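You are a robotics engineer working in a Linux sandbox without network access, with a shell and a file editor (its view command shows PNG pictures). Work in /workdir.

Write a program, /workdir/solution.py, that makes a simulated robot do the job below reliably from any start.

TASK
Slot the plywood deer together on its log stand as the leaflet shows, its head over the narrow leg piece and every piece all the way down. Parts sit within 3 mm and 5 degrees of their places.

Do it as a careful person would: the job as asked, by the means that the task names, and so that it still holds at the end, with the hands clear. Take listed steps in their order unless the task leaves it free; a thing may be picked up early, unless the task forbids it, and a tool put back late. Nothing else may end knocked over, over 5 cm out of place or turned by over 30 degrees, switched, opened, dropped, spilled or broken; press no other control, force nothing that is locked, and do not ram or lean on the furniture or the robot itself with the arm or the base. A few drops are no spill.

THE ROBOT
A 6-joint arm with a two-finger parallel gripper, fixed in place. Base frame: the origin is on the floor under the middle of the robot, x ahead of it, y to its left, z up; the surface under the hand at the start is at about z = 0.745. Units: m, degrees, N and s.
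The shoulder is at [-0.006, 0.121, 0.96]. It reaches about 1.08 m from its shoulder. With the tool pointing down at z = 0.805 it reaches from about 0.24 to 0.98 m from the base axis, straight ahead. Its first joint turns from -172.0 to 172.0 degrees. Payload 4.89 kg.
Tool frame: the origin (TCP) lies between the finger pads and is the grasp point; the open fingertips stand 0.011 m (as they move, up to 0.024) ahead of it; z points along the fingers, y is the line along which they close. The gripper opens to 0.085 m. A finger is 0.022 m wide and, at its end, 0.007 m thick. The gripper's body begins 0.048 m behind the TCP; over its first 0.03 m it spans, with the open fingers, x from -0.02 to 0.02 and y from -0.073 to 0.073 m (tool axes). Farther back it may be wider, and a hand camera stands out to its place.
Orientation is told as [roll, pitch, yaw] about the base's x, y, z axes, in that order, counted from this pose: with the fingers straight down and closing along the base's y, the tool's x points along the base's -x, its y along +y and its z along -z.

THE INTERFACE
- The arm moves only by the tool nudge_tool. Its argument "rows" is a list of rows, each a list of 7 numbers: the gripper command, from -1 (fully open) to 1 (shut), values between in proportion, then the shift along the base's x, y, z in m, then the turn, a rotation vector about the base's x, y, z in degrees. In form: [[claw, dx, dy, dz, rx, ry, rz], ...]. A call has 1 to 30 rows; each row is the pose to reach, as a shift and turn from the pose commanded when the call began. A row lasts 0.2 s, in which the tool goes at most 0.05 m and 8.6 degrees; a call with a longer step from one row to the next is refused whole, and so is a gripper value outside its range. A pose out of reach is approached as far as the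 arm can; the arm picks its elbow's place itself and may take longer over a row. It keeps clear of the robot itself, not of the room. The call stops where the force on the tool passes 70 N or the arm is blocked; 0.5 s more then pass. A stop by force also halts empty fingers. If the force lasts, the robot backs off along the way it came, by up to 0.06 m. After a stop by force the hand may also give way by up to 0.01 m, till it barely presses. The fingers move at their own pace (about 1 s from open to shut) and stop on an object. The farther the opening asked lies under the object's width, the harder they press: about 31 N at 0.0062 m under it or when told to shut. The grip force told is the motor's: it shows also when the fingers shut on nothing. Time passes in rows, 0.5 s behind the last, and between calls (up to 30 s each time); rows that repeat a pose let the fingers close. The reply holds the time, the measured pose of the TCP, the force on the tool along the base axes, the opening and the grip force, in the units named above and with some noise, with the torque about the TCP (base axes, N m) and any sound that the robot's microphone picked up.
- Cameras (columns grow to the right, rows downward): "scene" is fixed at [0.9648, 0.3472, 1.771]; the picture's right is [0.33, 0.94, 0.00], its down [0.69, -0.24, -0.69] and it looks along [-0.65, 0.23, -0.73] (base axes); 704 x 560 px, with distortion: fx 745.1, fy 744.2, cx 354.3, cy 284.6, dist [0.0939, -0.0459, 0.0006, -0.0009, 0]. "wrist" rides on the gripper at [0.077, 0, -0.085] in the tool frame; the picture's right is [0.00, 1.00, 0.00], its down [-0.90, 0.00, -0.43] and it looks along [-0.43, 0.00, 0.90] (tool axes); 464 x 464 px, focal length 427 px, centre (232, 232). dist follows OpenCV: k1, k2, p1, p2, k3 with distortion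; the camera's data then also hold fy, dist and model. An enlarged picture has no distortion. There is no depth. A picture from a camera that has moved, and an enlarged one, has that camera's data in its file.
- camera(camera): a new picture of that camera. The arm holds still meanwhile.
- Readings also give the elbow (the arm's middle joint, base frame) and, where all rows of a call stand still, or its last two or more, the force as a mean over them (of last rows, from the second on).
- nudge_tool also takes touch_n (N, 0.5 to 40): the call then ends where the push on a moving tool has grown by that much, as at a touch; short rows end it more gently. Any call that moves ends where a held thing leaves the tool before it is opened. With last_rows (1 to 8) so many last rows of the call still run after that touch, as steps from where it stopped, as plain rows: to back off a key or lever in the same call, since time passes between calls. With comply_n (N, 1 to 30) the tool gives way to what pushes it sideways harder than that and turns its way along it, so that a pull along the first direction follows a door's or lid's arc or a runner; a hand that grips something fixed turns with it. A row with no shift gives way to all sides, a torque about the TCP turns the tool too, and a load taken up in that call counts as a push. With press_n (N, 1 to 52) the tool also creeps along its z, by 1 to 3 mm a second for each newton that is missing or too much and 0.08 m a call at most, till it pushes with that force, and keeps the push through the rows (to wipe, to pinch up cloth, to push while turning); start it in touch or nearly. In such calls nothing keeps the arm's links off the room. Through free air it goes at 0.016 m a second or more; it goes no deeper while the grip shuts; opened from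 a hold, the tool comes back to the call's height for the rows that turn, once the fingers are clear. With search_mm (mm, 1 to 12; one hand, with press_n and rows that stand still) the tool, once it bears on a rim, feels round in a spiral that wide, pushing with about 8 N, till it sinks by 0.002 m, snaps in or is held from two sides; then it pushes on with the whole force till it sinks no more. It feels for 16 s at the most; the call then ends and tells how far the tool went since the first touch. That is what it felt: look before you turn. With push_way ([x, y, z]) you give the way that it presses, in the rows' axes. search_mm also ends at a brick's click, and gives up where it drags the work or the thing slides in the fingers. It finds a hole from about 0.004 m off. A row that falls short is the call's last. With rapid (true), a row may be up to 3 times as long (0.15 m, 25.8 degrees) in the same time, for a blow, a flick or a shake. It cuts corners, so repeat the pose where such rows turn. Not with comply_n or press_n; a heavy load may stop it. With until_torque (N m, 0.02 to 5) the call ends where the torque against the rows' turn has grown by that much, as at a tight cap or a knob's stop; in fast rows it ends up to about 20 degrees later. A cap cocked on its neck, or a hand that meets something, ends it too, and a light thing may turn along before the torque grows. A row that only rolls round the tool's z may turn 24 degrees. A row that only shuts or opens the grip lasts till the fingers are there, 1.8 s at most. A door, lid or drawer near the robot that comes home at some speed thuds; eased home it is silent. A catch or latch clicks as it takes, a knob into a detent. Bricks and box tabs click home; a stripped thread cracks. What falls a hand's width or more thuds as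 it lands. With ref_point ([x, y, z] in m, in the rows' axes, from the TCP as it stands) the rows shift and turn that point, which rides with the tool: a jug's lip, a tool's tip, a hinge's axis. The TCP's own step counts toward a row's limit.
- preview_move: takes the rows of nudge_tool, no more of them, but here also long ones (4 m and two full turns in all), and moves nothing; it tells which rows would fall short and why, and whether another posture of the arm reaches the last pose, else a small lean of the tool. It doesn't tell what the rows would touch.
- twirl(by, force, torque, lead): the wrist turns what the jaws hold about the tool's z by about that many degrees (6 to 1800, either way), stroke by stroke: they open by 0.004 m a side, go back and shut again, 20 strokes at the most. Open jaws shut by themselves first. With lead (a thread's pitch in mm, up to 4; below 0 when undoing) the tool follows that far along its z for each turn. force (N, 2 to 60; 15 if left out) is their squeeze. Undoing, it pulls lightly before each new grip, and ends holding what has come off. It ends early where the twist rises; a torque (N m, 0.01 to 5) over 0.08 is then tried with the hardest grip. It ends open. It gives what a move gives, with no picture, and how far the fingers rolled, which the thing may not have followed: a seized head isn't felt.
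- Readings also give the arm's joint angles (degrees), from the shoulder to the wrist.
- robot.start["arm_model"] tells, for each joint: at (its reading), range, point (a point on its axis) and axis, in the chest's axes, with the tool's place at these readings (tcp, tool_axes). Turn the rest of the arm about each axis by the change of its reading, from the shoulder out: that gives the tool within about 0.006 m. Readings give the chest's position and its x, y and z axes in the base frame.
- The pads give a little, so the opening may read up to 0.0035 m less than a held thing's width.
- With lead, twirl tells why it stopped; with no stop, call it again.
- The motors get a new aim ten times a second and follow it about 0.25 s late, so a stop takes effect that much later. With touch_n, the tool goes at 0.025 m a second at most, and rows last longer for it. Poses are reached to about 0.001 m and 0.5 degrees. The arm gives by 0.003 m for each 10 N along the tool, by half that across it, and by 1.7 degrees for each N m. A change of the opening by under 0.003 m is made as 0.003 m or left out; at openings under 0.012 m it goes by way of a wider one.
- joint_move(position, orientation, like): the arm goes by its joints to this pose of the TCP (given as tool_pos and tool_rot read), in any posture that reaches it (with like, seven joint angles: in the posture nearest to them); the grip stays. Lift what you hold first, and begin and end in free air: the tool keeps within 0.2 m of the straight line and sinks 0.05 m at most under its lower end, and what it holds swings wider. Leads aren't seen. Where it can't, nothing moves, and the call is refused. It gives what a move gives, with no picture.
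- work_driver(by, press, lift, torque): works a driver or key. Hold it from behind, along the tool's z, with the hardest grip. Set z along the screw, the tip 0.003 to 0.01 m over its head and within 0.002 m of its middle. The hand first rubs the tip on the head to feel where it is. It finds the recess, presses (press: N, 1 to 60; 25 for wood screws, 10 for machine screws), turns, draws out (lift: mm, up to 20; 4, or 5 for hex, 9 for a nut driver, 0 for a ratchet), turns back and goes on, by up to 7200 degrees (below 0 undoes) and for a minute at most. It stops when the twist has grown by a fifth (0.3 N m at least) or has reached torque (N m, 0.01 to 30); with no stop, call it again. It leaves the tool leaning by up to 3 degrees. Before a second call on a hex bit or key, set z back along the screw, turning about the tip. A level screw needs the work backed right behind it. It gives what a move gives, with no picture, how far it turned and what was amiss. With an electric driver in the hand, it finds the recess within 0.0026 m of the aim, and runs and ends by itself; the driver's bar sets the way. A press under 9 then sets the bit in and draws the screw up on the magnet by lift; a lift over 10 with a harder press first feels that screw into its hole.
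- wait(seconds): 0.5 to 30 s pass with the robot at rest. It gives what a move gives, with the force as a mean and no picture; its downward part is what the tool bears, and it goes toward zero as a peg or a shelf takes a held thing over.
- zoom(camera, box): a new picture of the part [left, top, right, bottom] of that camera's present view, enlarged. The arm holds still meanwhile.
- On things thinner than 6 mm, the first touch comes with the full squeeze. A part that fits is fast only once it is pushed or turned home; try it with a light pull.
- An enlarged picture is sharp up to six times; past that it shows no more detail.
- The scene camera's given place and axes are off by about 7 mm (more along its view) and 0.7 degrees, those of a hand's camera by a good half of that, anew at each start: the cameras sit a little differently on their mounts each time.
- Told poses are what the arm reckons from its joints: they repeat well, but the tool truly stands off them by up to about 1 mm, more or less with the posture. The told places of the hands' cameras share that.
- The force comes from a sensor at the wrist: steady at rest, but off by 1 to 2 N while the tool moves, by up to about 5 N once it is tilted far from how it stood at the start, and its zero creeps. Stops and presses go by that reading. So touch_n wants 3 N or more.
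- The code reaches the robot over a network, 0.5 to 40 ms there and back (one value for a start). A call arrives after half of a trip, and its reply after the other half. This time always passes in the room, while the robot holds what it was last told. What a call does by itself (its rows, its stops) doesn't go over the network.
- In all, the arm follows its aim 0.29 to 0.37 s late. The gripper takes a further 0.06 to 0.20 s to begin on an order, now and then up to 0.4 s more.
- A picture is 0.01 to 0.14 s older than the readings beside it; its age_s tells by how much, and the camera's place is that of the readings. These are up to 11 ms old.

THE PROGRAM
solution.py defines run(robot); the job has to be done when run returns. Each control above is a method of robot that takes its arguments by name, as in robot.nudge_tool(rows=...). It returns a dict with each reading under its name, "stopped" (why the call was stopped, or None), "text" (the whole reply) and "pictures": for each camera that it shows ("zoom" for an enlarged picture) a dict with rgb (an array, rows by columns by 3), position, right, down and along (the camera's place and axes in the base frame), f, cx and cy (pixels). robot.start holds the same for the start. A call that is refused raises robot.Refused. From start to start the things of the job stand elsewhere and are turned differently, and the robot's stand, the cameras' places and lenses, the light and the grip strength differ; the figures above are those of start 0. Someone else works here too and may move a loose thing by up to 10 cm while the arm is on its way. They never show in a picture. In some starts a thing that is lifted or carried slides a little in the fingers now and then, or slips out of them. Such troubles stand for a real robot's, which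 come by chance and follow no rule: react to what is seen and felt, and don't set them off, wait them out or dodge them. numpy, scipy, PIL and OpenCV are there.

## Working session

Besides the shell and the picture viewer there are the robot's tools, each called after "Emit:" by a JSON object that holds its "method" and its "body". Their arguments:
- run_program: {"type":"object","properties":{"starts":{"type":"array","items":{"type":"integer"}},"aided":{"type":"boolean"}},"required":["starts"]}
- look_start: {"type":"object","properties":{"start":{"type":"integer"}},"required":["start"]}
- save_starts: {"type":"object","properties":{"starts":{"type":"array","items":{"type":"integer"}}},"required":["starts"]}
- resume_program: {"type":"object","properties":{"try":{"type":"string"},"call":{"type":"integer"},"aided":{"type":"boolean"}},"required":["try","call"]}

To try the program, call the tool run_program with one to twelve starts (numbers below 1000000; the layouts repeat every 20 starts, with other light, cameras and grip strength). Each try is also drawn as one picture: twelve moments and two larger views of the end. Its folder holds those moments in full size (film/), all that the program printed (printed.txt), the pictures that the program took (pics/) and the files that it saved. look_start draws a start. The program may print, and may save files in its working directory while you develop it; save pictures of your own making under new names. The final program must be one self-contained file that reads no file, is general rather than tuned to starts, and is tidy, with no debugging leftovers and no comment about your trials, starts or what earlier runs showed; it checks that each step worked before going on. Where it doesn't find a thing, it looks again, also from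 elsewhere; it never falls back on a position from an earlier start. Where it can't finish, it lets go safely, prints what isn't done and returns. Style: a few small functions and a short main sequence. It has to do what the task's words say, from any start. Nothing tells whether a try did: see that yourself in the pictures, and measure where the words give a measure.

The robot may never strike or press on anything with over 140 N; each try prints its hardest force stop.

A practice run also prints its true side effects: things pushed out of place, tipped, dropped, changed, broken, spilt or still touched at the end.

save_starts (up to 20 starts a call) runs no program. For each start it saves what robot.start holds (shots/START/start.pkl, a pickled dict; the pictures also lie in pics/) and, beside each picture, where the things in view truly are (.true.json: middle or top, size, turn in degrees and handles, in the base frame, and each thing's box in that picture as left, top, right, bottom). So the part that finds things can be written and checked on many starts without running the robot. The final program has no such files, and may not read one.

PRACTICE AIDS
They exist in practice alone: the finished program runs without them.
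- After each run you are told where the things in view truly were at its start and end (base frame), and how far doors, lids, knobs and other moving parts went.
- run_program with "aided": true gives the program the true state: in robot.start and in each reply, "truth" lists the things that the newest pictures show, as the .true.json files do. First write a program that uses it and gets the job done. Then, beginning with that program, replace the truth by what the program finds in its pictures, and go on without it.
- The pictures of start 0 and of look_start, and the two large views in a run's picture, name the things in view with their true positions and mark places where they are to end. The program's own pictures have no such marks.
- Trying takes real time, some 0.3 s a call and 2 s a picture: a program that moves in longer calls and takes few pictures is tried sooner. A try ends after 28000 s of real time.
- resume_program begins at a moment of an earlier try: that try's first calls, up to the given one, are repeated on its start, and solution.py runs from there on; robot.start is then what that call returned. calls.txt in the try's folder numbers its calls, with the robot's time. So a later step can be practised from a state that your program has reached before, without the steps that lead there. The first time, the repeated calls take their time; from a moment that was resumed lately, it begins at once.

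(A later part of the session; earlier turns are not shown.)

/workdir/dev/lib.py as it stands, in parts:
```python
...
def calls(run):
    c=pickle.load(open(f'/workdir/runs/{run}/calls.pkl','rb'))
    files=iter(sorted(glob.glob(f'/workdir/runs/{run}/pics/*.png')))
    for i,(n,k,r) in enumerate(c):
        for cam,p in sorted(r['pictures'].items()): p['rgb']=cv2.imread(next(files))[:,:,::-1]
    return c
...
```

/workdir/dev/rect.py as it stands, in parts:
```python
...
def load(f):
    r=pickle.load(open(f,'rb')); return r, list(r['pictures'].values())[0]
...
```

```bash
cd /workdir && cat dev/src/c_arm.py dev/src/d_job.py
```

```text
# ---------------------------------------------------------------- the arm

class Arm:
    UPPER, FORE, SIDEWAYS, WRIST, HAND = 425, 392, 134, 100, 242

    def __init__(self, robot):
        self.robot, self.claw, self.holding = robot, -1.0, 0
        self.shoulder = 1000 * np.add(robot.start["chest position"], robot.start["arm_model"]["point"][0])
        self.read(robot.start)
        self.commanded = self.tool

    def read(self, reply):
        self.tool = pose(1000 * np.array(reply["tool_pos"]))
        self.tool[:3, :3] = Rotation.from_euler("xyz", reply["tool_rot"], degrees=True).as_matrix() @ DOWN[:3, :3]
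        self.gap = round(1000 * reply["finger_gap"])

    def bearing(self, point):
        return np.degrees(np.arctan2(*(point - self.shoulder)[1::-1]))

    def wrist_joints(self, tool):
        """Where the wrist's joints would stand, or None if the pose is too far, too near or too twisted."""
        centre = apply(tool, -self.HAND * Z) - self.shoulder
        pan = np.arctan2(centre[1], centre[0]) - np.arcsin(min(self.SIDEWAYS / norm(centre[:2]), 1))
        axis = np.array([-np.sin(pan), np.cos(pan), 0])
        out = unit(np.cross(tool[:3, 2], axis))
        joints = np.array([centre - self.WRIST * out, centre - self.WRIST * out - self.SIDEWAYS * axis])
        span = norm(joints[1])
        if not 300 < span < self.UPPER + self.FORE - 5 or tool[:3, 0] @ out > 0.965 or tool[2, 2] > -0.5:
            return None
        rise = np.arcsin(joints[1, 2] / span) + np.arccos((self.UPPER ** 2 + span ** 2 - self.FORE ** 2) / (2 * self.UPPER * span))
        return joints + self.shoulder if np.degrees(rise) < 100 else None

    def coordinates(self, tool):
        """Radius, bearing, height, lean and spin: straight lines in these keep the joints in range."""
        bearing = self.bearing(tool[:3, 3])
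        lean = unit(np.cross(tool[:3, 2], Z)) * np.degrees(np.arccos(min(-tool[2, 2], 1)))
        spin = (turn_of(pose(turn=-lean) @ tool @ DOWN)[2] - bearing + 192) % 360 + bearing - 192
        return np.array([norm((tool[:3, 3] - self.shoulder)[:2]), bearing, tool[2, 3], *lean, spin])

    def path(self, start, goal, step):
        """Poses from start to goal, at most about a step apart, that begin and end gently."""
        a, b = self.coordinates(start), self.coordinates(goal)
        length = norm((b - a)[:3] * (1, np.radians(max(a[0], b[0])), 1))
        count = int(1.6 * max(length / step, (norm((b - a)[3:6]) + abs(b[6] - a[6])) / 7.5)) + 1
        frames = []
        for share in (1 - np.cos(np.pi * np.arange(1, count + 1) / count)) / 2:
            radius, bearing, height, *lean, spin = a + share * (b - a)
            at = apply(pose((*self.shoulder[:2], height), bearing * Z), radius * X)
            frames.append(pose(at, lean) @ pose(turn=spin * Z) @ DOWN)
        return frames

    def send(self, frames, **options):
        """Runs one call; gives why it fell short, if it did."""
        rows = [[self.claw, *(f - self.commanded)[:3, 3] / 1000, *turn_of(f @ inv(self.commanded))] for f in frames]
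        reply = self.robot.nudge_tool(rows=np.array(rows).tolist(), **options)
        self.read(reply)
        short = reply["stopped"] or (None if close(self.tool, frames[-1], 6, 3) else "out of reach")
        # The tool lands a little off each aim, so the reckoning follows its readings only in part.
        error = inv(frames[-1]) @ self.tool
        self.commanded = self.tool if short else frames[-1] @ pose(0.3 * error[:3, 3], 0.3 * turn_of(error))
        if self.holding and (self.gap < self.holding - 3.5 or "left the tool" in str(short)):
            raise Trouble("it slipped out of the fingers")
        return short

    def move(self, goal, step=40):
        frames = self.path(self.commanded, goal, step) + [goal]
        for first in range(0, len(frames), 21):
            short = self.send(frames[first:first + 21])
            if short:
                raise Trouble(f"the arm did not arrive ({short})")

    def unfold(self):
        """Takes the hand out to where it can turn without meeting the robot."""
        outward = (self.tool[:3, 3] - self.shoulder) * (1, 1, 0)
        self.move(pose(unit(outward) * max(0, 500 - norm(outward))) @ self.tool)

    def feel(self, goal):
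        """Goes slowly to the goal, past chamfers that give way, until something bears the tool."""
        for _ in range(8):
            before, frames = self.tool, self.path(self.commanded, goal, 4)[:29]
            self.send(frames + frames[-1:], touch_n=6)
            if close(self.tool, goal, 2, 2) or close(self.tool, before, 0.5, 2):
                return

    def jaws(self, opening):
        self.claw, self.holding = 1 - 2 * min(opening / FULL_OPENING, 1), 0
        self.send([self.commanded] * 6)


# ---------------------------------------------------------------- the job

SURE, SEEN = 0.55, 0.4
HEADROOM = 88
EYE = np.eye(4)
ON_BOARD, FREE = (4, 4, 0.5, 0.01, 0.01, 3), (4, 4, 3, 4, 4, 4)


def resting(piece, turns, height):
    """The piece in each of the turns, its middle over the origin and its lowest corner at that height."""
    frames = [turn @ pose(-piece.middle) for turn in turns]
    return [raised(frame, height - lowest([(piece, frame)])) for frame in frames]


def turns_of(piece, rolls, pitches=(0,), yaw_step=10):
    yaws = range(0, 180 if piece.crosswise and rolls == (0,) else 360, yaw_step)
    return [pose(turn=a * Z) @ pose(turn=b * X) @ pose(turn=c * Y) for a, b, c in product(yaws, rolls, pitches)]


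class Job:
    def __init__(self, robot):
        self.robot, self.arm = robot, Arm(robot)
        self.cameras = {name: View(picture) for name, picture in robot.start["pictures"].items()}
        self.lens, self.mount = inv(self.arm.tool) @ self.cameras["wrist"].camera, EYE
        self.board = self.stand = None
        self.floor = BOARD_TOP
        self.fixtures = []  # the leaflet and the holders
        self.loose = {}     # piece: its frame
        self.fitted = {}    # piece: its frame in the stand's
        self.last_seen = {}  # piece: its frame when it was last loose or in the hand
        self.held = []      # the piece in the hand, with its frame in the tool's

    # what stands where

    def deer(self):
        return [LOG, *self.fitted.items()]

    def things(self, but=None):
        deer = [] if self.stand is None else carried(self.stand, self.deer())
        return [solid for solid in [*self.fixtures, *self.loose.items(), *deer] if solid[0] is not but]

    def free(self, tool, solids, points, margin, floor=0):
        """Whether the arm reaches the pose with these solids clear of the points and of the board."""
        joints = self.arm.wrist_joints(tool)
        if joints is None or lowest(carried(tool, solids)) < self.floor + max(floor, margin):
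            return False
        return norm(points - joints[:, None], axis=2).min() > 75 and not clashes(carried(tool, solids), points, margin)

    def travel(self, goal):
        """Goes up, across and down by the lowest free way; tells whether there was one."""
        arm, points = self.arm, cloud_of(self.things())
        solids = hand(arm.gap) + self.held
        floor = HEADROOM * (norm((goal - arm.tool)[:2, 3]) > 30)
        if not self.free(goal, solids, points, 2):
            return False
        for up, down in sorted(product((0, 20, 40, 60, 80, 105, 130, 160, 200), repeat=2), key=sum):
            start, end = raised(arm.tool, up), raised(goal, down)
            if all(self.free(f, solids, points, 8, floor) for f in (start, end)) \
                    and all(self.free(f, solids, points, 8, floor) for f in arm.path(start, end, 25)) \
                    and all(self.free(f, solids, points, 2) for f in arm.path(end, goal, 20)):
                for frame in [start][:up] + [end] + [goal][:down]:
                    arm.move(frame, 30 if self.held else 40)
                return True
        return False

    # looking

    def snap(self, camera, target, radius):
        """An enlarged picture round the target."""
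        wide, tool, solids = self.cameras[camera], self.arm.tool, hand(self.arm.gap)
        if camera == "wrist":
            wide.camera, solids = tool @ self.lens @ self.mount, solids[:6]
        half = np.clip(radius * wide.scale(target), wide.size.min() / 12, wide.size.min() / 2)
        middle = np.clip(wide.project(target), half, wide.size - half)
        reply = self.robot.zoom(camera=camera, box=np.rint([*middle - half, *middle + half]).astype(int).tolist())
        view = View(reply["pictures"]["zoom"], carried(tool, solids + self.held))
        if camera == "wrist":
            view.camera = view.camera @ self.mount
        return view

    def look(self, target, turn, distance, radius, lean=15):
        """A picture of the target from the hand, seen from the robot's side turned by about that angle."""
        for back, swing, tilt in product((0, 60), (0, 25, -25, 60, -60, 120), (lean, 0, 30, -15)):
            tool = pose(turn=(self.arm.bearing(target) + turn + swing) * Z) @ pose(turn=-tilt * Y) @ DOWN
            tool[:3, 3] = target - apply(tool @ self.lens, (distance + back) * Z)
            if self.travel(tool):
                return self.snap("wrist", target, radius)
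        raise Trouble("there is no place to look from")

    def look_twice(self, target, distance, radius):
        turns = sorted((-32, 32), key=lambda t: abs(self.arm.bearing(target) + t - self.arm.coordinates(self.arm.tool)[6]))
        return [self.look(target, turn, distance, radius) for turn in turns]

    def spots(self, *first):
        """Where to look for something: these places first, then all over the board."""
        tiles = [(-215, 0), (215, 0), (0, 0), *product((-290, -100, 100, 290), (90, -110))]
        return [np.array([*spot[:2], self.floor + 20]) for spot in [*first, *apply(self.board, np.insert(tiles, 2, 0, 1))]]

    def shifts(self, spot, reach, step, heights=(0,)):
        """Shifts from the spot that stay on this side of the leaflet, whose drawings look like the kit."""
        shifts = grid(spread(reach, step), spread(reach, step), heights)
        return shifts[apply(inv(self.board), spot + shifts)[:, 1] < BOARD_SIZE[1] / 2 + 15]

    def find_stand(self, near):
        """Finds the stand, with whatever is fitted to it."""
        self.stand, yaws = None, range(0, 360, 8)
        for spot in self.spots(near):
            views = [self.look(spot, 0, 360, 200, lean=0)]
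            frames = [pose((*spot[:2], self.floor), yaw * Z) for yaw in yaws]
            frame, share = locate(self.deer(), frames, self.shifts(spot, 140, 4), views, 4, ON_BOARD)
            if share > SEEN:
                views = [self.look(apply(frame, 26 * Z), 0, 260, 75 + 25 * bool(self.fitted), lean=0)]
                frames = [frame @ pose(turn=yaw * Z) for yaw in (0, 180)]
                frame, share = locate(self.deer(), frames, grid(spread(12, 2), spread(12, 2), [0]), views, 3, (4, 4, 5, 0.01, 0.01, 3))
                if share > SURE:
                    self.stand = frame
                    return views
        raise Trouble("the stand is not in sight")

    def calibrate(self, views):
        """Finds how the hand's camera truly sits, and the stand with it, from pictures taken all round."""
        for turn, lean in ((35, 10), (85, 0), (-35, 15), (-85, -12)):
            views.append(self.look(apply(self.stand, 26 * Z), turn, 220, 60, lean))
            told, reaches = views[0].camera, (8, 5, 3, 1.5, 0.8, 0.4)
            stand, share = fit([LOG], self.stand, (6, 6, 4, 0.01, 0.01, 3), views, (), reaches, (4, 4, 4, 0.5, 0.5, 0.5))
            if share < SEEN:
                raise Trouble("the pictures of the stand do not agree")
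            self.stand, self.mount = stand, self.mount @ inv(told) @ views[0].camera
        self.floor = self.stand[2, 3]

    def inspect(self, piece, frame):
        """Looks closely at where the piece should be; notes and tells whether it is there."""
        self.loose[piece] = frame
        views = self.look_twice(apply(frame, piece.middle), 240, norm(piece.high - piece.low) / 2 + 15)
        holder = [(piece.holder, frame)] * bool(frame[2, 2] > 0.98 and frame[2, 3] < self.floor + 5)
        self.loose[piece], share = fit([(piece, EYE)], frame, FREE, views, self.things(piece) + holder, (6, 3, 1.5, 0.8, 0.4))
        if share < SURE:
            del self.loose[piece]
        return share >= SURE

    def survey(self, pieces, *near):
        """Looks about until all the pieces are found; those that fell may lie in any way."""
        for spot in self.spots(*near):
            missing = [piece for piece in pieces if piece not in self.loose]
            if not missing:
                return
            views = self.look_twice(spot, 380, 220)
            for piece in missing:
                self.find_piece(piece, spot, views, fallen=bool(near))
        if any(piece not in self.loose for piece in pieces):
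            raise Trouble("a piece is not in sight")

    def find_piece(self, piece, spot, views, fallen):
        upright, flat = turns_of(piece, (0,)), turns_of(piece, (90,) if piece.crosswise else (90, -90))
        banks = [(upright, [0], 150)]
        if fallen:
            banks = [(upright + flat, [0], 150), (upright + flat, [-9, 10, 26], 110),
                     (turns_of(piece, (0, 25, 50, 72), range(0, 360, 20), 15), [0], 80)]
        for turns, heights, reach in banks:
            frames = [pose((*spot[:2], 0)) @ frame for frame in resting(piece, turns, self.floor)]
            frame, share = locate([(piece, EYE)], frames, self.shifts(spot, reach, 5, heights), views, 5, FREE, self.things())
            if share > SEEN and self.inspect(piece, frame):
                return

    def take_stock(self):
        self.board, blob = find_board(self.snap("scene", self.arm.tool[:3, 3], 5000), self.arm.shoulder)
        self.fixtures, self.loose = carried(self.board, [LEAFLET]), {}
        self.arm.unfold()
        self.calibrate(self.find_stand(blob))
        self.survey(PIECES)
        self.fixtures += [(piece.holder, frame) for piece, frame in self.loose.items()]

    # planning

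    def seats(self, piece):
        """The piece's places: the antlers and the tail follow the body as it truly sits."""
        follow = self.fitted[BODY] @ inv(BODY.seats[0]) if piece in (ANTLERS, TAIL) else EYE
        return [self.stand @ follow @ seat for seat in piece.seats]

    def rests(self, piece, points):
        """Free places on the board: first upright, then flat with the top towards the robot."""
        spots = apply(self.board, grid(spread(300, 50), spread(100, 50), [0]))
        room = np.array([norm(points[:, :2] - spot[:2], axis=1).min() for spot in spots]) - norm(piece.high - piece.low) / 2
        spots = spots[np.argsort(-np.minimum(room, 25) + 0.02 * np.abs(norm(spots - self.arm.shoulder, axis=1) - 680))[:8]]
        for rolls, yaws in (((0,), range(0, 360, 45)), ((90, -90), (0, 30, -30))):
            for spot, roll, yaw in product(spots, rolls, yaws):
                turn = pose(turn=(self.arm.bearing(spot) + yaw - roll) * Z) @ pose(turn=roll * X)
                yield 1 + bool(roll), pose((*spot[:2], 0)) @ resting(piece, [turn], self.floor)[0]

    def usable(self, tool, width, points):
        """Whether the open hand can come to this pose along its fingers, and be lifted from it."""
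        opened = hand(min(width + 14, FULL_OPENING))
        return all(self.free(tool @ pose(-back * Z), opened, points, 0.3) for back in (0, 15, 30, 50)) \
            and self.arm.wrist_joints(raised(tool, max(40, self.floor + HEADROOM + 70 - tool[2, 3]))) is not None

    def destination(self, piece, grip, width, goals):
        """The first of the (rank, frame) goals that this grip serves, as (cost, frame)."""
        points, served = cloud_of(self.things(piece)), []
        for rank, goal in goals:
            if served and rank:
                break
            tool = goal @ grip
            if (not rank or not clashes([(piece, goal)], points, 8)) and self.usable(tool, width, points):
                away = self.stand[:3, 0] + unit((tool[:3, 3] - self.arm.shoulder) * (1, 1, 0))
                served.append((100 * rank + 10 * tool[2, 2] + 0.1 * tool[:3, 0] @ away, goal))
        return min(served, key=lambda way: way[0], default=(np.inf, None))

    def goals(self, piece, seated=True):
        return [(0, seat) for seat in self.seats(piece)] * seated + list(self.rests(piece, cloud_of(self.things(piece))))

    def choose_grip(self, piece):
        points, goals = cloud_of(self.things()), self.goals(piece)
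        grips = [(grip, width) for grip, width in piece.grips if self.usable(self.loose[piece] @ grip, width, points)]
        for choice in (goals[:len(piece.seats)], goals):
            costs = [self.destination(piece, grip, width, choice)[0] + 20 * (width > 6) for grip, width in grips]
            if min(costs, default=np.inf) < np.inf:
                return grips[np.argmin(np.round(costs, 2))]
        raise Trouble("there is no way to grip it")

    # handling

    def pick(self, piece):
        arm = self.arm
        grip, width = self.choose_grip(piece)
        arm.jaws(width + 14)
        back = max(30, np.max(-apply(inv(grip), piece.hull)[:, 2]) + 34) if width == 6 else 40
        if not self.travel(self.loose[piece] @ grip @ pose(-back * Z)):
            raise Trouble("there is no free way to it")
        frame = self.loose[piece]
        view = self.snap("wrist", apply(frame, piece.middle), norm(piece.high - piece.low) / 2 + 10)
        spot = pose(apply(frame, piece.middle))
        now, share = fit(carried(inv(spot), [(piece, frame)]), spot, (1, 1, 0.1, 0.2, 0.2, 1), [view], self.things(piece), (2, 1, 0.5))
        if share < SEEN or not close(now, spot, 2.5, 3):
            del self.loose[piece]
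            raise Trouble("it is no longer where it was")
        frame = self.loose[piece] = now @ inv(spot) @ frame
        arm.move(frame @ grip @ pose(-(back - 8) * Z))
        arm.feel(frame @ grip)
        if not close(arm.tool, frame @ grip, 2, 3):
            del self.loose[piece]
            raise Trouble("the fingers met something")
        arm.jaws(0)
        del self.loose[piece]
        if not width - 3.5 < arm.gap < width + 2:
            raise Trouble("the fingers did not close on it")
        hold = inv(arm.tool) @ frame
        hold = pose((hold - inv(grip))[:3, 3] * (1, 0, 1)) @ inv(grip)
        arm.holding, self.held = arm.gap, [(piece, hold)]
        arm.move(raised(arm.tool, 16 if frame[2, 3] < self.floor + 5 else piece.lap + 4), 5)

    def side_view(self, target):
        """A picture from the fixed camera, its place corrected by the deer that it shows; none if that is hidden."""
        view, slack = self.snap("scene", (target + apply(self.stand, 26 * Z)) / 2, 100), (10, 10, 10, 0.7, 0.7, 0.7)
        guesses = search(self.deer(), [self.stand], grid(spread(45, 3), spread(45, 3), [0]), [view], 3, view.blocks)
        seen, share = best_fit(self.deer(), guesses[:4], slack, [view])
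        view.camera = self.stand @ inv(seen) @ view.camera
        return [view] if share > SURE else []

    def measure_hold(self, seated):
        """Measures the deer and the piece in the hand, which may have slid, from the hand and from the side."""
        (piece, hold), tool = self.held[0], self.arm.tool
        foot = apply(tool @ hold, piece.middle * (1, 1, 0.3))
        views = [self.snap("wrist", foot, norm(piece.high - piece.low) / 3 + 45)]
        if seated:
            stand, share = fit(self.deer(), self.stand, (2, 2, 0.1, 0.01, 0.01, 1), views)
            if share < SEEN:
                self.find_stand(self.stand[:3, 3])
                return
            self.stand = stand
            views += self.side_view(foot)
        for view in views:
            view.blocks.pop()
        pads, play = tool @ pose(12 * Z), 0.3 if self.arm.holding < 8 else 2
        parts = [(piece, inv(pads) @ tool @ hold)]
        kept, kept_share = fit(parts, pads, (0.3, 0.4, 0.3, play, 0.2, play), views, self.things(), (1.5, 0.8, 0.5))
        frames = [kept @ pose(turn=angle * Y) for angle in spread(27, 3)]
        shifts = grid(spread(6, 2), [0], np.arange(-2, 17, 2)) @ pads[:3, :3].T
        guesses = search(parts, frames, shifts, views, 2, views[0].blocks)
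        slid, share = best_fit(parts, guesses, (3, 0.3, 3, play, 4, play), views, self.things(), (2, 1, 0.5))
        self.held = [(piece, inv(tool) @ (slid if share > kept_share + 0.25 / len(views) ** 2 else kept) @ parts[0][1])]

    def aim(self, seated):
        """Where the held piece is to go, whether that is its seat, and the tool's pose there."""
        piece, hold = self.held[0]
        cost, goal = self.destination(piece, inv(hold), self.arm.holding, self.goals(piece, seated))
        if goal is None:
            raise Trouble("there is nowhere to put it")
        return goal, bool(cost < 50), goal @ inv(hold)

    def line_up(self, seated):
        """Brings the piece over its goal, and corrects until a new measurement agrees."""
        piece = self.held[0][0]
        goal, seated, tool = self.aim(seated)
        for _ in range(4):
            hover = raised(tool, piece.lap * seated + 22)
            if close(hover, self.arm.tool, 20, 15):
                self.arm.move(hover, 10)
            elif not self.travel(hover):
                raise Trouble("there is no free way to carry it")
            self.measure_hold(seated)
            before, (goal, seated, tool) = tool, self.aim(seated)
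            if close(before, tool, 2, 2):
                break
        return goal, seated, tool

    def put(self, piece):
        """Lowers the held piece into its seat, or onto the board to grip it anew; tells whether it is the seat."""
        arm = self.arm
        for attempt, nudge in enumerate([0 * X, 0 * X, 1.3 * X, -1.3 * X, 1.3 * Y, -1.3 * Y, 0 * X]):
            goal, seated, tool = self.line_up(seated=attempt < 6)
            tool = pose(goal[:3, :3] @ nudge * seated) @ tool
            arm.move(raised(tool, piece.lap * seated + 12), 6)
            arm.feel(raised(tool, -1 if seated else -4))
            if seated and arm.tool[2, 3] - tool[2, 3] > 3:
                self.measure_hold(seated)
            if not seated or close(arm.tool @ self.held[0][1], goal, 4.5, 4):
                break
            arm.move(raised(arm.tool, piece.lap + 15 - (arm.tool - tool)[2, 3]), 6)
        self.let_go()
        self.last_seen[piece] = goal
        return seated

    def let_go(self):
        for piece, hold in self.held:
            self.last_seen[piece] = self.arm.tool @ hold
        width, self.held = self.arm.holding or self.arm.gap, []
        self.arm.jaws(width + 14)
        self.arm.move(self.arm.tool @ pose(-55 * Z), 15)

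    def check(self, *new):
        """Measures the deer, with a piece that was just let go in it; what is not in its seat is not fitted."""
        self.fitted.update({piece: inv(self.stand) @ self.last_seen[piece] for piece in new})
        views = self.look_twice(apply(self.stand, (30 + 12 * len(self.fitted)) * Z), 280, 110)
        stand, share = fit(self.deer(), self.stand, (3, 3, 0.1, 0.01, 0.01, 2), views)
        if share > SEEN / 2:
            self.stand = stand
        for piece, own in list(self.fitted.items()):
            frame, share = fit([(piece, EYE)], self.stand @ own, [2] * 6, views, self.things(piece), (2, 1, 0.5))
            self.fitted[piece], self.last_seen[piece] = inv(self.stand) @ frame, frame
            if share < SEEN or not any(close(self.fitted[piece], seat, 2.2, 4) for seat in piece.seats):
                del self.fitted[piece]

    def fit_in(self, piece):
        if piece not in self.loose:
            self.find_again(piece)
        frame = self.last_seen[piece] = self.loose[piece]
        if any(close(frame, seat, 2.2, 4) for seat in self.seats(piece)):
            del self.loose[piece]
            return self.check(piece)
        self.pick(piece)
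        if self.put(piece):
            self.check(piece)

    def find_again(self, piece):
        """Looks where the piece was, then in its seat if that is near, then further afield."""
        frame = self.last_seen[piece]
        seat = min(self.seats(piece), key=lambda seat: norm(turn_of(seat @ inv(frame))))
        if close(frame, seat, 70, 40) and self.inspect(piece, seat):
            return
        if frame[2, 3] > self.floor + 30 or not self.inspect(piece, frame):
            self.survey([piece], apply(frame, piece.middle))


def run(robot):
    job = Job(robot)
    job.take_stock()
    for _ in range(16):
        todo = [piece for piece in PIECES if piece not in job.fitted]
        if not todo:
            break
        try:
            job.fit_in(todo[0])
        except Trouble as trouble:
            print(f"{todo[0].name}: {trouble}")
            job.let_go()
    print("not done:", [piece.name for piece in PIECES if piece not in job.fitted])
```

```bash
cd /workdir && cat dev/harness.py dev/build.sh dev/calls.py dev/lib.py
```

```text
# ======== dev harness ========
import pickle as _pk, time as _tm, traceback as _tb, sys as _sys
_run, _fit, _LOG, _T, _MAX = run, fit, [], {}, 260
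_W = {}
def _v(T): return '(' + ' '.join(f'{x:.1f}' for x in np.r_[T[:3, 3], turn_of(T)]).replace('-0.0', '0').replace('.0 ', ' ') + ')'
def note(*a): _LOG.append(' '.join(str(x) for x in a))
class _Rec:
    def __init__(s, robot): s.r, s.start, s.Refused, s.calls = robot, robot.start, robot.Refused, [('start', {}, robot.start)]
    def __getattr__(s, name):
        def call(**kw):
            if len(s.calls) > _MAX: raise RuntimeError('too many calls')
            if name == 'nudge_tool': kw = _meddle(s, kw)
            t0 = _tm.time(); rep = getattr(s.r, name)(**kw); _W[name + kw.get('camera', '')] = round(_W.get(name + kw.get('camera', ''), 0) + _tm.time() - t0, 1); s.calls.append((name, kw, dict(rep)))
            if rep.get('stopped') and 'as much as' not in rep['stopped']: note('  STOP', len(s.calls) - 1, rep['stopped'][:90])
            for t in rep.get('truth') or []: _T[t['name']] = t
            return rep
        return call
def _meddle(rec, kw): return kw
def _wrap(name):
    f = getattr(Job, name)
    def g(self, *a, **k):
        t = _tm.process_time(); note(f'[{len(self.robot.calls)}]', name, *[x.name for x in a if isinstance(x, Piece)])
        return f(self, *a, **k)
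    setattr(Job, name, g)
for _n in 'find_stand calibrate inspect survey find_piece pick measure_hold put check find_again'.split(): _wrap(_n)
_last = []
def fit(parts, frame, slack, views, *a, **k):
    r = _fit(parts, frame, slack, views, *a, **k)
    key = (len(_LOG), (tuple(id(v) for v in views), tuple(slack)), tuple(id(p) for p, _ in parts))
    line = f"    fit {getattr(parts[-1][0], 'name', 'log')[:6]}x{len(parts)} v{len(views)} {r[1]:.2f} {_v(r[0] @ (parts[0][1] if len(parts) == 1 and parts[0] is not LOG else np.eye(4)))} d{_v(inv(frame) @ r[0])}"
    if _last and _last[0] == key:
        if r[1] > _last[1]: _LOG[-1] = line + '*'; _last[1] = r[1]
    else:
        _LOG.append(line); _last[:] = [(len(_LOG), key[1], key[2]), r[1]]
    return r
def run(robot):
    rec = _Rec(robot); t = _tm.process_time()
    try: _run(rec)
    except Exception: print(_tb.format_exc()[-330:])
    print('cpu', round(_tm.process_time() - t), 'calls', len(rec.calls)); note(_W)
    open('log.txt', 'w').write('\n'.join(_LOG) + '\n')
    if type(robot).__name__ != 'Replay': _pk.dump([(n, k, {**r, 'pictures': {c: {**p, 'rgb': None} for c, p in r.get('pictures', {}).items()}}) for n, k, r in rec.calls], open('calls.pkl', 'wb'))
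#!/bin/bash
cd /workdir/dev; cat src/*.py > ../solution.py
for f in "$@"; do cat $f.py >> ../solution.py; done
python -m py_compile ../solution.py && wc -l ../solution.py
import pickle,sys,numpy as np
c=pickle.load(open(f'/workdir/runs/{sys.argv[1]}/calls.pkl','rb'))
for i in range(int(sys.argv[2]),int(sys.argv[3])+1):
    n,k,r=c[i]
    if n=='nudge_tool': print(i,len(k['rows']),np.round(np.array(k['rows'][-1])*[1,1e3,1e3,1e3,1,1,1],1).tolist(),'T' if 'touch_n' in k else '','->',np.round(np.array(r['tool_pos'])*1e3,1).tolist(),r['tool_rot'],r['ft_force'],round(r['finger_gap']*1e3,1),(r['stopped'] or '')[:20],[x[:60] for x in r if 'reach' in x or 'sound' in x])
    else: print(i,n,k)
import glob,pickle,time,json,sys
exec(''.join(open(f).read() for f in sorted(glob.glob('/workdir/dev/src/*.py'))))
np.set_printoptions(precision=2,suppress=True,linewidth=170)
def vec(T): return np.r_[T[:3,3],turn_of(T)]
def lv(f,mount=np.eye(4)):
    r=pickle.load(open(f+'.pkl','rb')); v=View(list(r['pictures'].values())[0]); v.r=r; v.camera=v.camera@mount; return v
def overlay(v,parts,others=(),s=1,col=(0,255,0),im=None):
    if im is None: im=cv2.resize(np.clip(v.rgb,0,255).astype(np.uint8)[:,:,::-1],None,fx=s,fy=s,interpolation=cv2.INTER_CUBIC).copy()
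    if parts:
      for p in v.edges(list(parts),list(others)+v.blocks)[1]: cv2.circle(im,tuple(int(x) for x in np.round(np.clip((p+.5)*s-.5,-99,9999)*16)),10,col,-1,cv2.LINE_AA,4)
    return im
def calls(run):
    c=pickle.load(open(f'/workdir/runs/{run}/calls.pkl','rb'))
    files=iter(sorted(glob.glob(f'/workdir/runs/{run}/pics/*.png')))
    for i,(n,k,r) in enumerate(c):
        for cam,p in sorted(r['pictures'].items()): p['rgb']=cv2.imread(next(files))[:,:,::-1]
    return c
class Stop(BaseException): pass
class Replay:
    replay=True; Refused=RuntimeError
    def __init__(s,c,until=10**9): s.c,s.i,s.start,s.until=c,0,c[0][2],until
    def __getattr__(s,name):
        def call(**kw):
            s.i+=1
            if s.i>s.until or s.i>=len(s.c): raise Stop()
            assert s.c[s.i][0]==name,(s.i,name,s.c[s.i][0])
            return s.c[s.i][2]
        return call
def tool_at(c,i):
    while 'tool_pos' not in c[i][2]: i-=1
    a=Arm.__new__(Arm); a.read(c[i][2]); return a.tool
def show(ims,name='/tmp/m.png',cols=3,h=464):
    ims=[cv2.resize(i,(h*i.shape[1]//i.shape[0],h),interpolation=cv2.INTER_AREA) for i in ims]
    rows=[np.hstack(ims[k:k+cols]) for k in range(0,len(ims),cols)]; w=max(r.shape[1] for r in rows)
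    cv2.imwrite(name,np.vstack([np.pad(r,((0,0),(0,w-r.shape[1]),(0,0))) for r in rows]))
def inl(v,parts,others=(),s=2,tol=0.32):
    im=overlay(v,[],s=s); pts,pix,ac,seen=v.trace(list(parts),list(others),0.4); p0=v.project(pts); e=np.sum((p0-pix)*ac,1)/v.scale(pts)
    for p,ee,ok in zip(p0,e,seen): cv2.circle(im,tuple(int(x) for x in np.round(((p+.5)*s-.5)*16)),12,(0,255,0) if ok and abs(ee)<tol else (0,255,255) if ok else (255,0,255),-1,cv2.LINE_AA,4)
    return im
```

```bash
cd /workdir && cat runs/021_start2/printed.txt; cat runs/021_start2/log.txt | cut -c1-130 | sed -n 28,140p
```

```text
wide leg piece: it slipped out of the fingers
wide leg piece: it slipped out of the fingers
ob.let_go()
    ~~~~~~~~~~^^
  File "solution.py", line 829, in let_go
    self.arm.move(self.arm.tool @ pose(-55 * Z), 15)
    ~~~~~~~~~~~~~^^^^^^^^^^^^^^^^^^^^^^^^^^^^^^^^^^^
  File "solution.py", line 482, in move
    raise Trouble(f"the arm did not arrive ({short})")
<run_path>.Trouble: the arm did not arrive (out of reach)

cpu 18 calls 100
[37] find_piece antlers
    fit antlerx1 v2 0.45 (436.3 715 753.4 -0.5 -0.5 -0.5) d(1.3 0 -0.2 -0.5 -0.5 -0.5)
[37] inspect antlers
    fit antlerx1 v2 0.85 (436 715 754 -0.3 -0.2 0) d(-0.3 -0.1 0.6 0.2 0.3 0.5)
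[41] find_piece tail
    fit tailx1 v2 0.52 (340.9 694.7 753.4 -1.4 -0.2 0.6) d(0.9 -0.3 -0.1 -1.4 -0.2 0.6)
[41] inspect tail
    fit tailx1 v2 0.96 (341 695.4 753.9 -0.1 0 -0.2) d(0.1 0.6 0.5 1.3 0.2 -0.8)
[45] pick narrow leg piece
    fit narrowx1 v1 0.82 (30.8 715.3 753.8 0.1 -0.1 0.0) d(0.1 -0.2 0 0.2 0 0)
[53] put narrow leg piece
[56] measure_hold
    fit logx1 v1 0.62 (200.7 779.7 753.6 0 0 0.0) d(0 -0.6 0 0 0 -0.1)
    fit logx1 v1 0.96 (197.8 779.5 766.9 0.6 0.1 0.6) d(-5.9 -6.2 13.3 0.6 0.1 0.6)
    fit narrowx1 v2 0.60 (235.7 779.7 801.2 -0.6 0.2 90.1) d(0.3 -0.9 0 0.2 0.3 0.2)
    fit narrowx1 v2 0.77 (235.8 779.6 794.2 -0.7 0.1 90.0) d(0 0 1 0.1 0 0.1)
[59] measure_hold
    fit logx1 v1 0.83 (200.7 779.8 753.6 0 0 0) d(0 0.2 0 0 0 -0.1)
    fit logx1 v1 0.96 (198.1 779.7 766.3 0.4 0.1 0.5) d(-5.6 -6.2 12.8 0.4 0.1 0.6)
    fit narrowx1 v2 0.72 (234.5 780.1 801.8 0.3 -0.2 90.1) d(0.1 0.1 0.1 -0.1 -0.1 -0.1)
    fit narrowx1 v2 0.73 (234.5 780.1 801.7 0.3 -0.3 90.1) d(-2.2 0 -3.8 0 3 0)*
[65] check narrow leg piece
    fit narrowx2 v2 0.70 (200.7 780.1 753.4 0 0 0.3) d(0.1 0.3 -0.2 0 0 0.3)
    fit narrowx1 v2 0.83 (234.9 780.3 765.5 -0.1 -0.1 90.4) d(0 -0.1 0.1 -0.1 0 0.1)
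[69] pick wide leg piece
    fit wide lx1 v1 0.82 (371.1 820.6 753.6 0.1 0.1 0.0) d(0.4 0.1 0 0.4 0 0.1)
[76] put wide leg piece
  STOP 76 stopped in row 6: the held thing left the tool; the commanded pose is now the measured one
[79] find_again wide leg piece
[79] survey
[83] find_piece wide leg piece
    fit wide lx1 v2 0.69 (370.5 819.7 753.2 0.2 0.9 179.7) d(0.4 0.9 -0.4 0.6 -0.1 9.7)*
[83] inspect wide leg piece
    fit wide lx1 v2 0.94 (370.6 819.6 753.8 -0.1 0.3 179.9) d(-0.1 0.1 0.7 -0.4 0.2 0.2)
[87] pick wide leg piece
    fit wide lx1 v1 0.89 (369.9 819.7 753.8 0.1 -0.3 -179.9) d(-0.8 0.1 0 0 0 0.1)
[95] put wide leg piece
{'zoomscene': 4.7, 'nudge_tool': 166.5, 'zoomwrist': 34.8}
```

```bash
cd /workdir && ls runs | tail -8; ls runs/021_start2 runs/021_start2/film; nproc; free -g
```

```text
017_start8
018_start8
019_start8
020_start8
021_start19
021_start2
021_start3
021_start4
runs/021_start2:
calls.pkl
calls.txt
film
film.png
log.txt
pics
printed.txt
solution.py

runs/021_start2/film:
00_0s.png
01_14s.png
02_35s.png
03_50s.png
04_77s.png
05_92s.png
06_111s.png
07_126s.png
08_149s.png
09_168s.png
10_199s.png
11_211s.png
2
               total        used        free      shared  buff/cache   available
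Mem:               3           0           3           0           0           3
Swap:              0           0           0
```

```bash
cd /workdir && python dev/calls.py 021_start2 69 99; python - <<'E'
import pickle
c=pickle.load(open('/workdir/runs/021_start2/calls.pkl','rb'))
for i in (76,95,96,97,98,99):
    print(i,c[i][2].get('text','')[:700].replace('\n',' | '))
E
```

```text
69 6 [0.5, 0.0, 0.0, 0.0, -0.0, 0.0, -0.0]  -> [142.3, 715.7, 946.6] [0.2, -15.0, 47.5] [-0.1, 0.5, 0.7] 20.0  []
70 15 [0.5, 228.4, 104.9, -80.9, -6.6, 14.0, -47.4]  -> [370.8, 820.9, 865.3] [-0.3, 0.2, -0.1] [-1.1, 0.3, 0.8] 20.0  []
71 zoom {'camera': 'wrist', 'box': [103, 96, 391, 384]}
72 2 [0.5, 0.4, -0.4, -7.9, 0.4, -0.0, 0.1]  -> [370.5, 820.8, 857.2] [0.4, -0.1, -0.1] [-0.3, -0.6, 0.4] 20.0  []
73 19 [0.5, 0.1, -0.0, -44.7, -0.1, 0.1, 0.0] T -> [371.3, 820.3, 812.8] [0.4, -0.1, -0.1] [-0.9, -0.2, 1.2] 20.0  []
74 6 [1.0, 0.0, 0.0, 0.0, -0.0, 0.0, -0.0]  -> [371.2, 820.4, 812.8] [-0.1, -0.3, -0.1] [-0.3, -0.3, 1.2] 6.1  []
75 7 [1.0, 0.0, -0.0, 16.0, -0.2, -0.2, -0.1]  -> [371.3, 820.4, 828.9] [-0.1, -0.3, -0.1] [-0.5, 0.5, 0.1] 6.1  []
76 6 [1.0, 0.1, 0.0, 80.1, -0.0, -0.0, 0.0]  -> [371.4, 820.6, 908.5] [0.0, -0.3, -0.1] [-0.7, 0.1, 0.1] 0.0 stopped in row 6: th []
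77 6 [0.5, 0.0, 0.0, 0.0, -0.0, -0.0, -0.0]  -> [371.4, 820.6, 908.6] [0.0, -0.3, -0.1] [-0.4, 0.2, -0.1] 20.0  []
78 7 [0.5, -0.3, 0.0, 55.1, -0.0, -0.0, -0.0]  -> [371.2, 820.6, 962.9] [0.0, -0.3, -0.1] [-0.7, -0.6, 0.7] 20.0  []
79 13 [0.5, -120.9, -91.2, 36.9, 4.8, -14.2, 37.1]  -> [250.3, 729.1, 1000.4] [-0.2, -14.8, 37.2] [-0.1, 0.7, 0.4] 20.0  []
80 zoom {'camera': 'wrist', 'box': [0, 0, 464, 464]}
81 19 [0.5, 149.8, -57.2, -0.0, 0.1, 0.0, 64.0]  -> [399.4, 671.9, 1000.2] [0.2, -15.0, 101.2] [-0.8, 0.4, 0.1] 20.0  []
82 zoom {'camera': 'wrist', 'box': [0, 0, 464, 464]}
83 7 [0.5, -17.8, 88.8, -87.8, 0.0, -0.1, 0.0]  -> [381.6, 761.0, 912.3] [0.2, -15.0, 101.2] [-0.4, 0.4, 0.8] 20.0  []
84 zoom {'camera': 'wrist', 'box': [127, 121, 355, 349]}
85 19 [0.5, -59.6, 22.9, 0.0, -0.0, -0.1, -64.0]  -> [322.8, 783.6, 912.4] [-0.3, -15.2, 37.5] [-0.2, 0.2, 0.0] 20.0  []
86 zoom {'camera': 'wrist', 'box': [130, 121, 358, 349]}
87 6 [0.5, 0.0, 0.0, 0.0, 0.0, 0.0, -0.0]  -> [322.8, 783.6, 912.4] [-0.3, -15.2, 37.5] [0.0, -0.1, 0.0] 20.0  []
88 21 [0.5, 32.3, 25.0, -31.7, -18.2, -3.8, 95.7]  -> [355.1, 808.5, 880.8] [-4.7, 0.6, 134.4] [-0.5, -0.5, 0.7] 20.0  []
89 14 [0.5, 15.6, 11.4, -14.9, -4.4, 2.6, 45.5]  -> [370.6, 819.6, 865.7] [0.2, 0.2, 179.8] [-0.6, -0.2, 1.0] 20.0  []
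90 zoom {'camera': 'wrist', 'box': [102, 96, 390, 384]}
91 2 [0.5, -0.8, 0.1, -8.0, 0.0, 0.0, 0.2]  -> [369.7, 820.6, 858.3] [0.2, 0.2, 179.8] [-1.0, -0.3, 0.4] 20.0  []
92 19 [0.5, 0.1, -0.3, -45.0, 0.0, 0.0, 0.1] T -> [369.5, 820.1, 813.0] [0.2, 0.2, 179.8] [-0.7, -0.3, 0.9] 20.0  []
93 6 [1.0, 0.0, 0.0, 0.0, -0.0, -0.0, 0.0]  -> [369.5, 820.1, 813.0] [0.2, 0.2, -179.7] [-0.4, 0.2, 1.1] 6.1  []
94 7 [1.0, -0.1, 0.1, 16.0, -0.0, -0.1, 0.2]  -> [369.7, 820.2, 829.0] [0.2, 0.2, -179.7] [-0.4, -0.3, 0.1] 6.1  []
95 6 [1.0, 0.1, 0.1, 80.0, -0.0, 0.0, -0.0]  -> [369.9, 820.4, 909.4] [0.2, 0.2, -179.7] [-0.3, 0.0, 0.5] 6.1  []
96 21 [1.0, -203.0, -40.2, 11.4, 0.3, 0.0, -90.0]  -> [166.6, 780.0, 920.6] [0.0, 0.1, 90.6] [-0.6, -0.3, 0.8] 6.1  []
97 5 [1.0, 0.0, 0.0, -60.0, 0.0, -0.0, -0.1]  -> [167.0, 780.3, 867.8] [0.1, -0.2, 90.1] [-1.4, -0.9, 14.9] 0.0  []
98 6 [0.5, 0.0, 0.0, 0.0, -0.0, -0.0, 0.0]  -> [166.9, 780.3, 867.9] [0.2, -0.1, 90.2] [-0.6, 0.1, 0.4] 20.0  []
99 7 [0.5, 0.1, -0.1, 55.1, -0.1, 0.1, 0.1]  -> [166.5, 780.2, 915.4] [0.2, -0.1, 90.2] [-0.7, 0.1, 0.0] 20.0  []
76 time: 155.4 | tool_pos: [0.3714, 0.8206, 0.9085] | tool_rot: [0.0, -0.3, -0.1] | ft_force: [-0.7, 0.1, 0.1] | wrist_torque: [-0.04, -0.1, -0.02] | finger_gap: 0.0 | grip_force: 35.5 | joint angles: [60.5, 61.9, 0.0, 29.5, 91.6, 90.3, 60.7] | elbow: [0.238, 0.3299, 1.1598] | joints allow a turn about the tool's z of: [110.0, -230.0] | chest position: [-0.0, 0.0, 0.9599] | chest axes: [[1.0, 0.0, 0.0], [0.0, 1.0, 0.0], [0.0, 0.0, 1.0]] | stopped in row 6: the held thing left the tool; the commanded pose is now the measured one
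95 time: 198.8 | tool_pos: [0.3699, 0.8204, 0.9094] | tool_rot: [0.2, 0.2, -179.7] | ft_force: [-0.3, 0.0, 0.5] | wrist_torque: [-0.01, -0.06, -0.01] | finger_gap: 0.0061 | grip_force: 42.9 | joint angles: [60.6, 61.9, 0.0, 29.4, 91.2, 90.3, -119.7] | elbow: [0.2378, 0.3302, 1.1601] | joints allow a turn about the tool's z of: [290.0, -50.0] | chest position: [-0.0, 0.0, 0.9599] | chest axes: [[1.0, 0.0, 0.0], [0.0, 1.0, 0.0], [0.0, 0.0, 1.0]]
96 time: 203.7 | tool_pos: [0.1666, 0.78, 0.9206] | tool_rot: [0.0, 0.1, 90.6] | ft_force: [-0.6, -0.3, 0.8] | wrist_torque: [0.04, -0.09, 0.02] | finger_gap: 0.0061 | grip_force: 42.3 | joint angles: [72.4, 44.4, 0.0, 60.5, 104.9, 90.1, -18.1] | elbow: [0.1429, 0.2859, 1.264] | joints allow a turn about the tool's z of: [190.0, -150.0] | chest position: [-0.0, 0.0, 0.9599] | chest axes: [[1.0, 0.0, 0.0], [0.0, 1.0, 0.0], [0.0, 0.0, 1.0]]
97 time: 205.4 | tool_pos: [0.167, 0.7803, 0.8678] | tool_rot: [0.1, -0.2, 90.1] | ft_force: [-1.4, -0.9, 14.9] | wrist_torque: [-0.17, -0.07, -0.04] | finger_gap: 0.0 | grip_force: 33.9 | joint angles: [72.4, 46.8, 0.0, 64.4, 111.4, 89.9, -17.7] | elbow: [0.147, 0.2969, 1.2508] | joints allow a turn about the tool's z of: [190.0, -150.0] | chest position: [-0.0001, -0.0004, 0.9599] | chest axes: [[1.0, 0.0, 0.0001], [0.0, 1.0, 0.0004], [-0.0001, -0.0004, 1.0]]
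98 time: 208.6 | tool_pos: [0.1669, 0.7803, 0.8679] | tool_rot: [0.2, -0.1, 90.2] | ft_force: [-0.6, 0.1, 0.4] | mean force: [-0.58, 0.18, 0.7] | wrist_torque: [-0.06, -0.08, 0.01] | finger_gap: 0.02 | grip_force: 0.1 | joint angles: [72.3, 46.8, 0.0, 64.3, 111.1, 89.8, -17.8] | elbow: [0.1471, 0.298, 1.251] | joints allow a turn about the tool's z of: [190.0, -150.0] | chest position: [-0.0, 0.0, 0.9599] | chest axes: [[1.0, 0.0, 0.0], [0.0, 1.0, 0.0], [0.0, 0.0, 1.0]]
99 time: 210.7 | tool_pos: [0.1665, 0.7802, 0.9154] | tool_rot: [0.2, -0.1, 90.2] | ft_force: [-0.7, 0.1, 0.0] | wrist_torque: [-0.03, -0.08, 0.0] | finger_gap: 0.02 | grip_force: 0.0 | joint angles: [72.4, 44.5, 0.0, 61.1, 105.6, 89.8, -17.8] | elbow: [0.144, 0.2861, 1.2629] | joints allow a turn about the tool's z of: [190.0, -150.0] | chest position: [-0.0, 0.0, 0.9599] | chest axes: [[1.0, 0.0, 0.0], [0.0, 1.0, 0.0], [0.0, 0.0, 1.0]]
```

View /workdir/runs/021_start2/film.png

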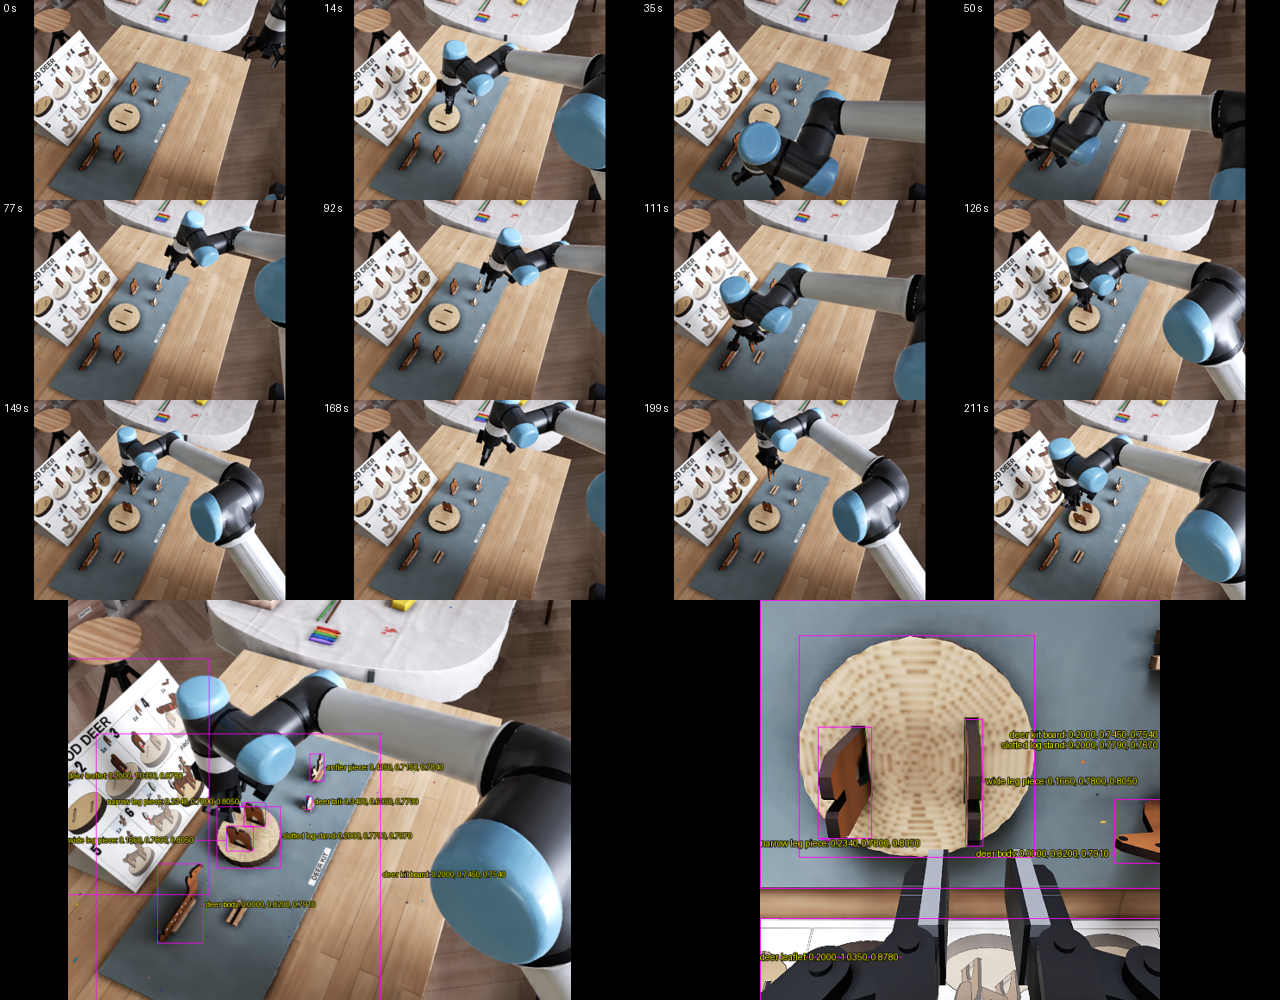

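```bash
cd /workdir && python - <<'E'
import pickle,glob
for f in sorted(glob.glob('runs/*/calls.pkl')):
    c=pickle.load(open(f,'rb'))
    for i,(n,k,r) in enumerate(c):
        t=r.get('text','')
        if 'reach' in t and n=='nudge_tool': print(f,i,r['stopped'],t[t.find('chest axes'):][50:400])
E
grep -h -o "out of reach[^|]*" -r runs/*/printed.txt | sort | uniq -c | head; sed -n 1,12p runs/021_start2/calls.txt | cut -c1-160
```

```text
      2 out of reach)
      1 out of reach, approached as far as the arm can': 'row 11 (row 11: joint 3 at its end (1 is at the shoulder); short by 0.004 m and 2.0 degrees)', "joints allow a turn about the tool's z of": [130.0, -210.0], 'chest position': [-0.0, 0.0, 0.9599], 'chest axes': [[1.0, 0.0, 0.0], [0.0, 1.0, 0.0], [0.0, 0.0, 1.0]]}
      1 out of reach, approached as far as the arm can: row 11 (row 11: joint 3 at its end (1 is at the shoulder); short by 0.004 m and 2.0 degrees)
      1 out of reach, approached as far as the arm can: row 5 (row 5: the arm would meet the robot's body; short by 0.018 m and 4.0 degrees)
1 0.1 s zoom
2 2.3 s nudge_tool
3 7.4 s nudge_tool
4 8.7 s nudge_tool
5 8.7 s zoom
6 10.9 s nudge_tool
7 10.9 s zoom
8 14.1 s nudge_tool
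9 14.1 s zoom
10 17.7 s nudge_tool
11 17.7 s zoom
12 22.7 s nudge_tool
```

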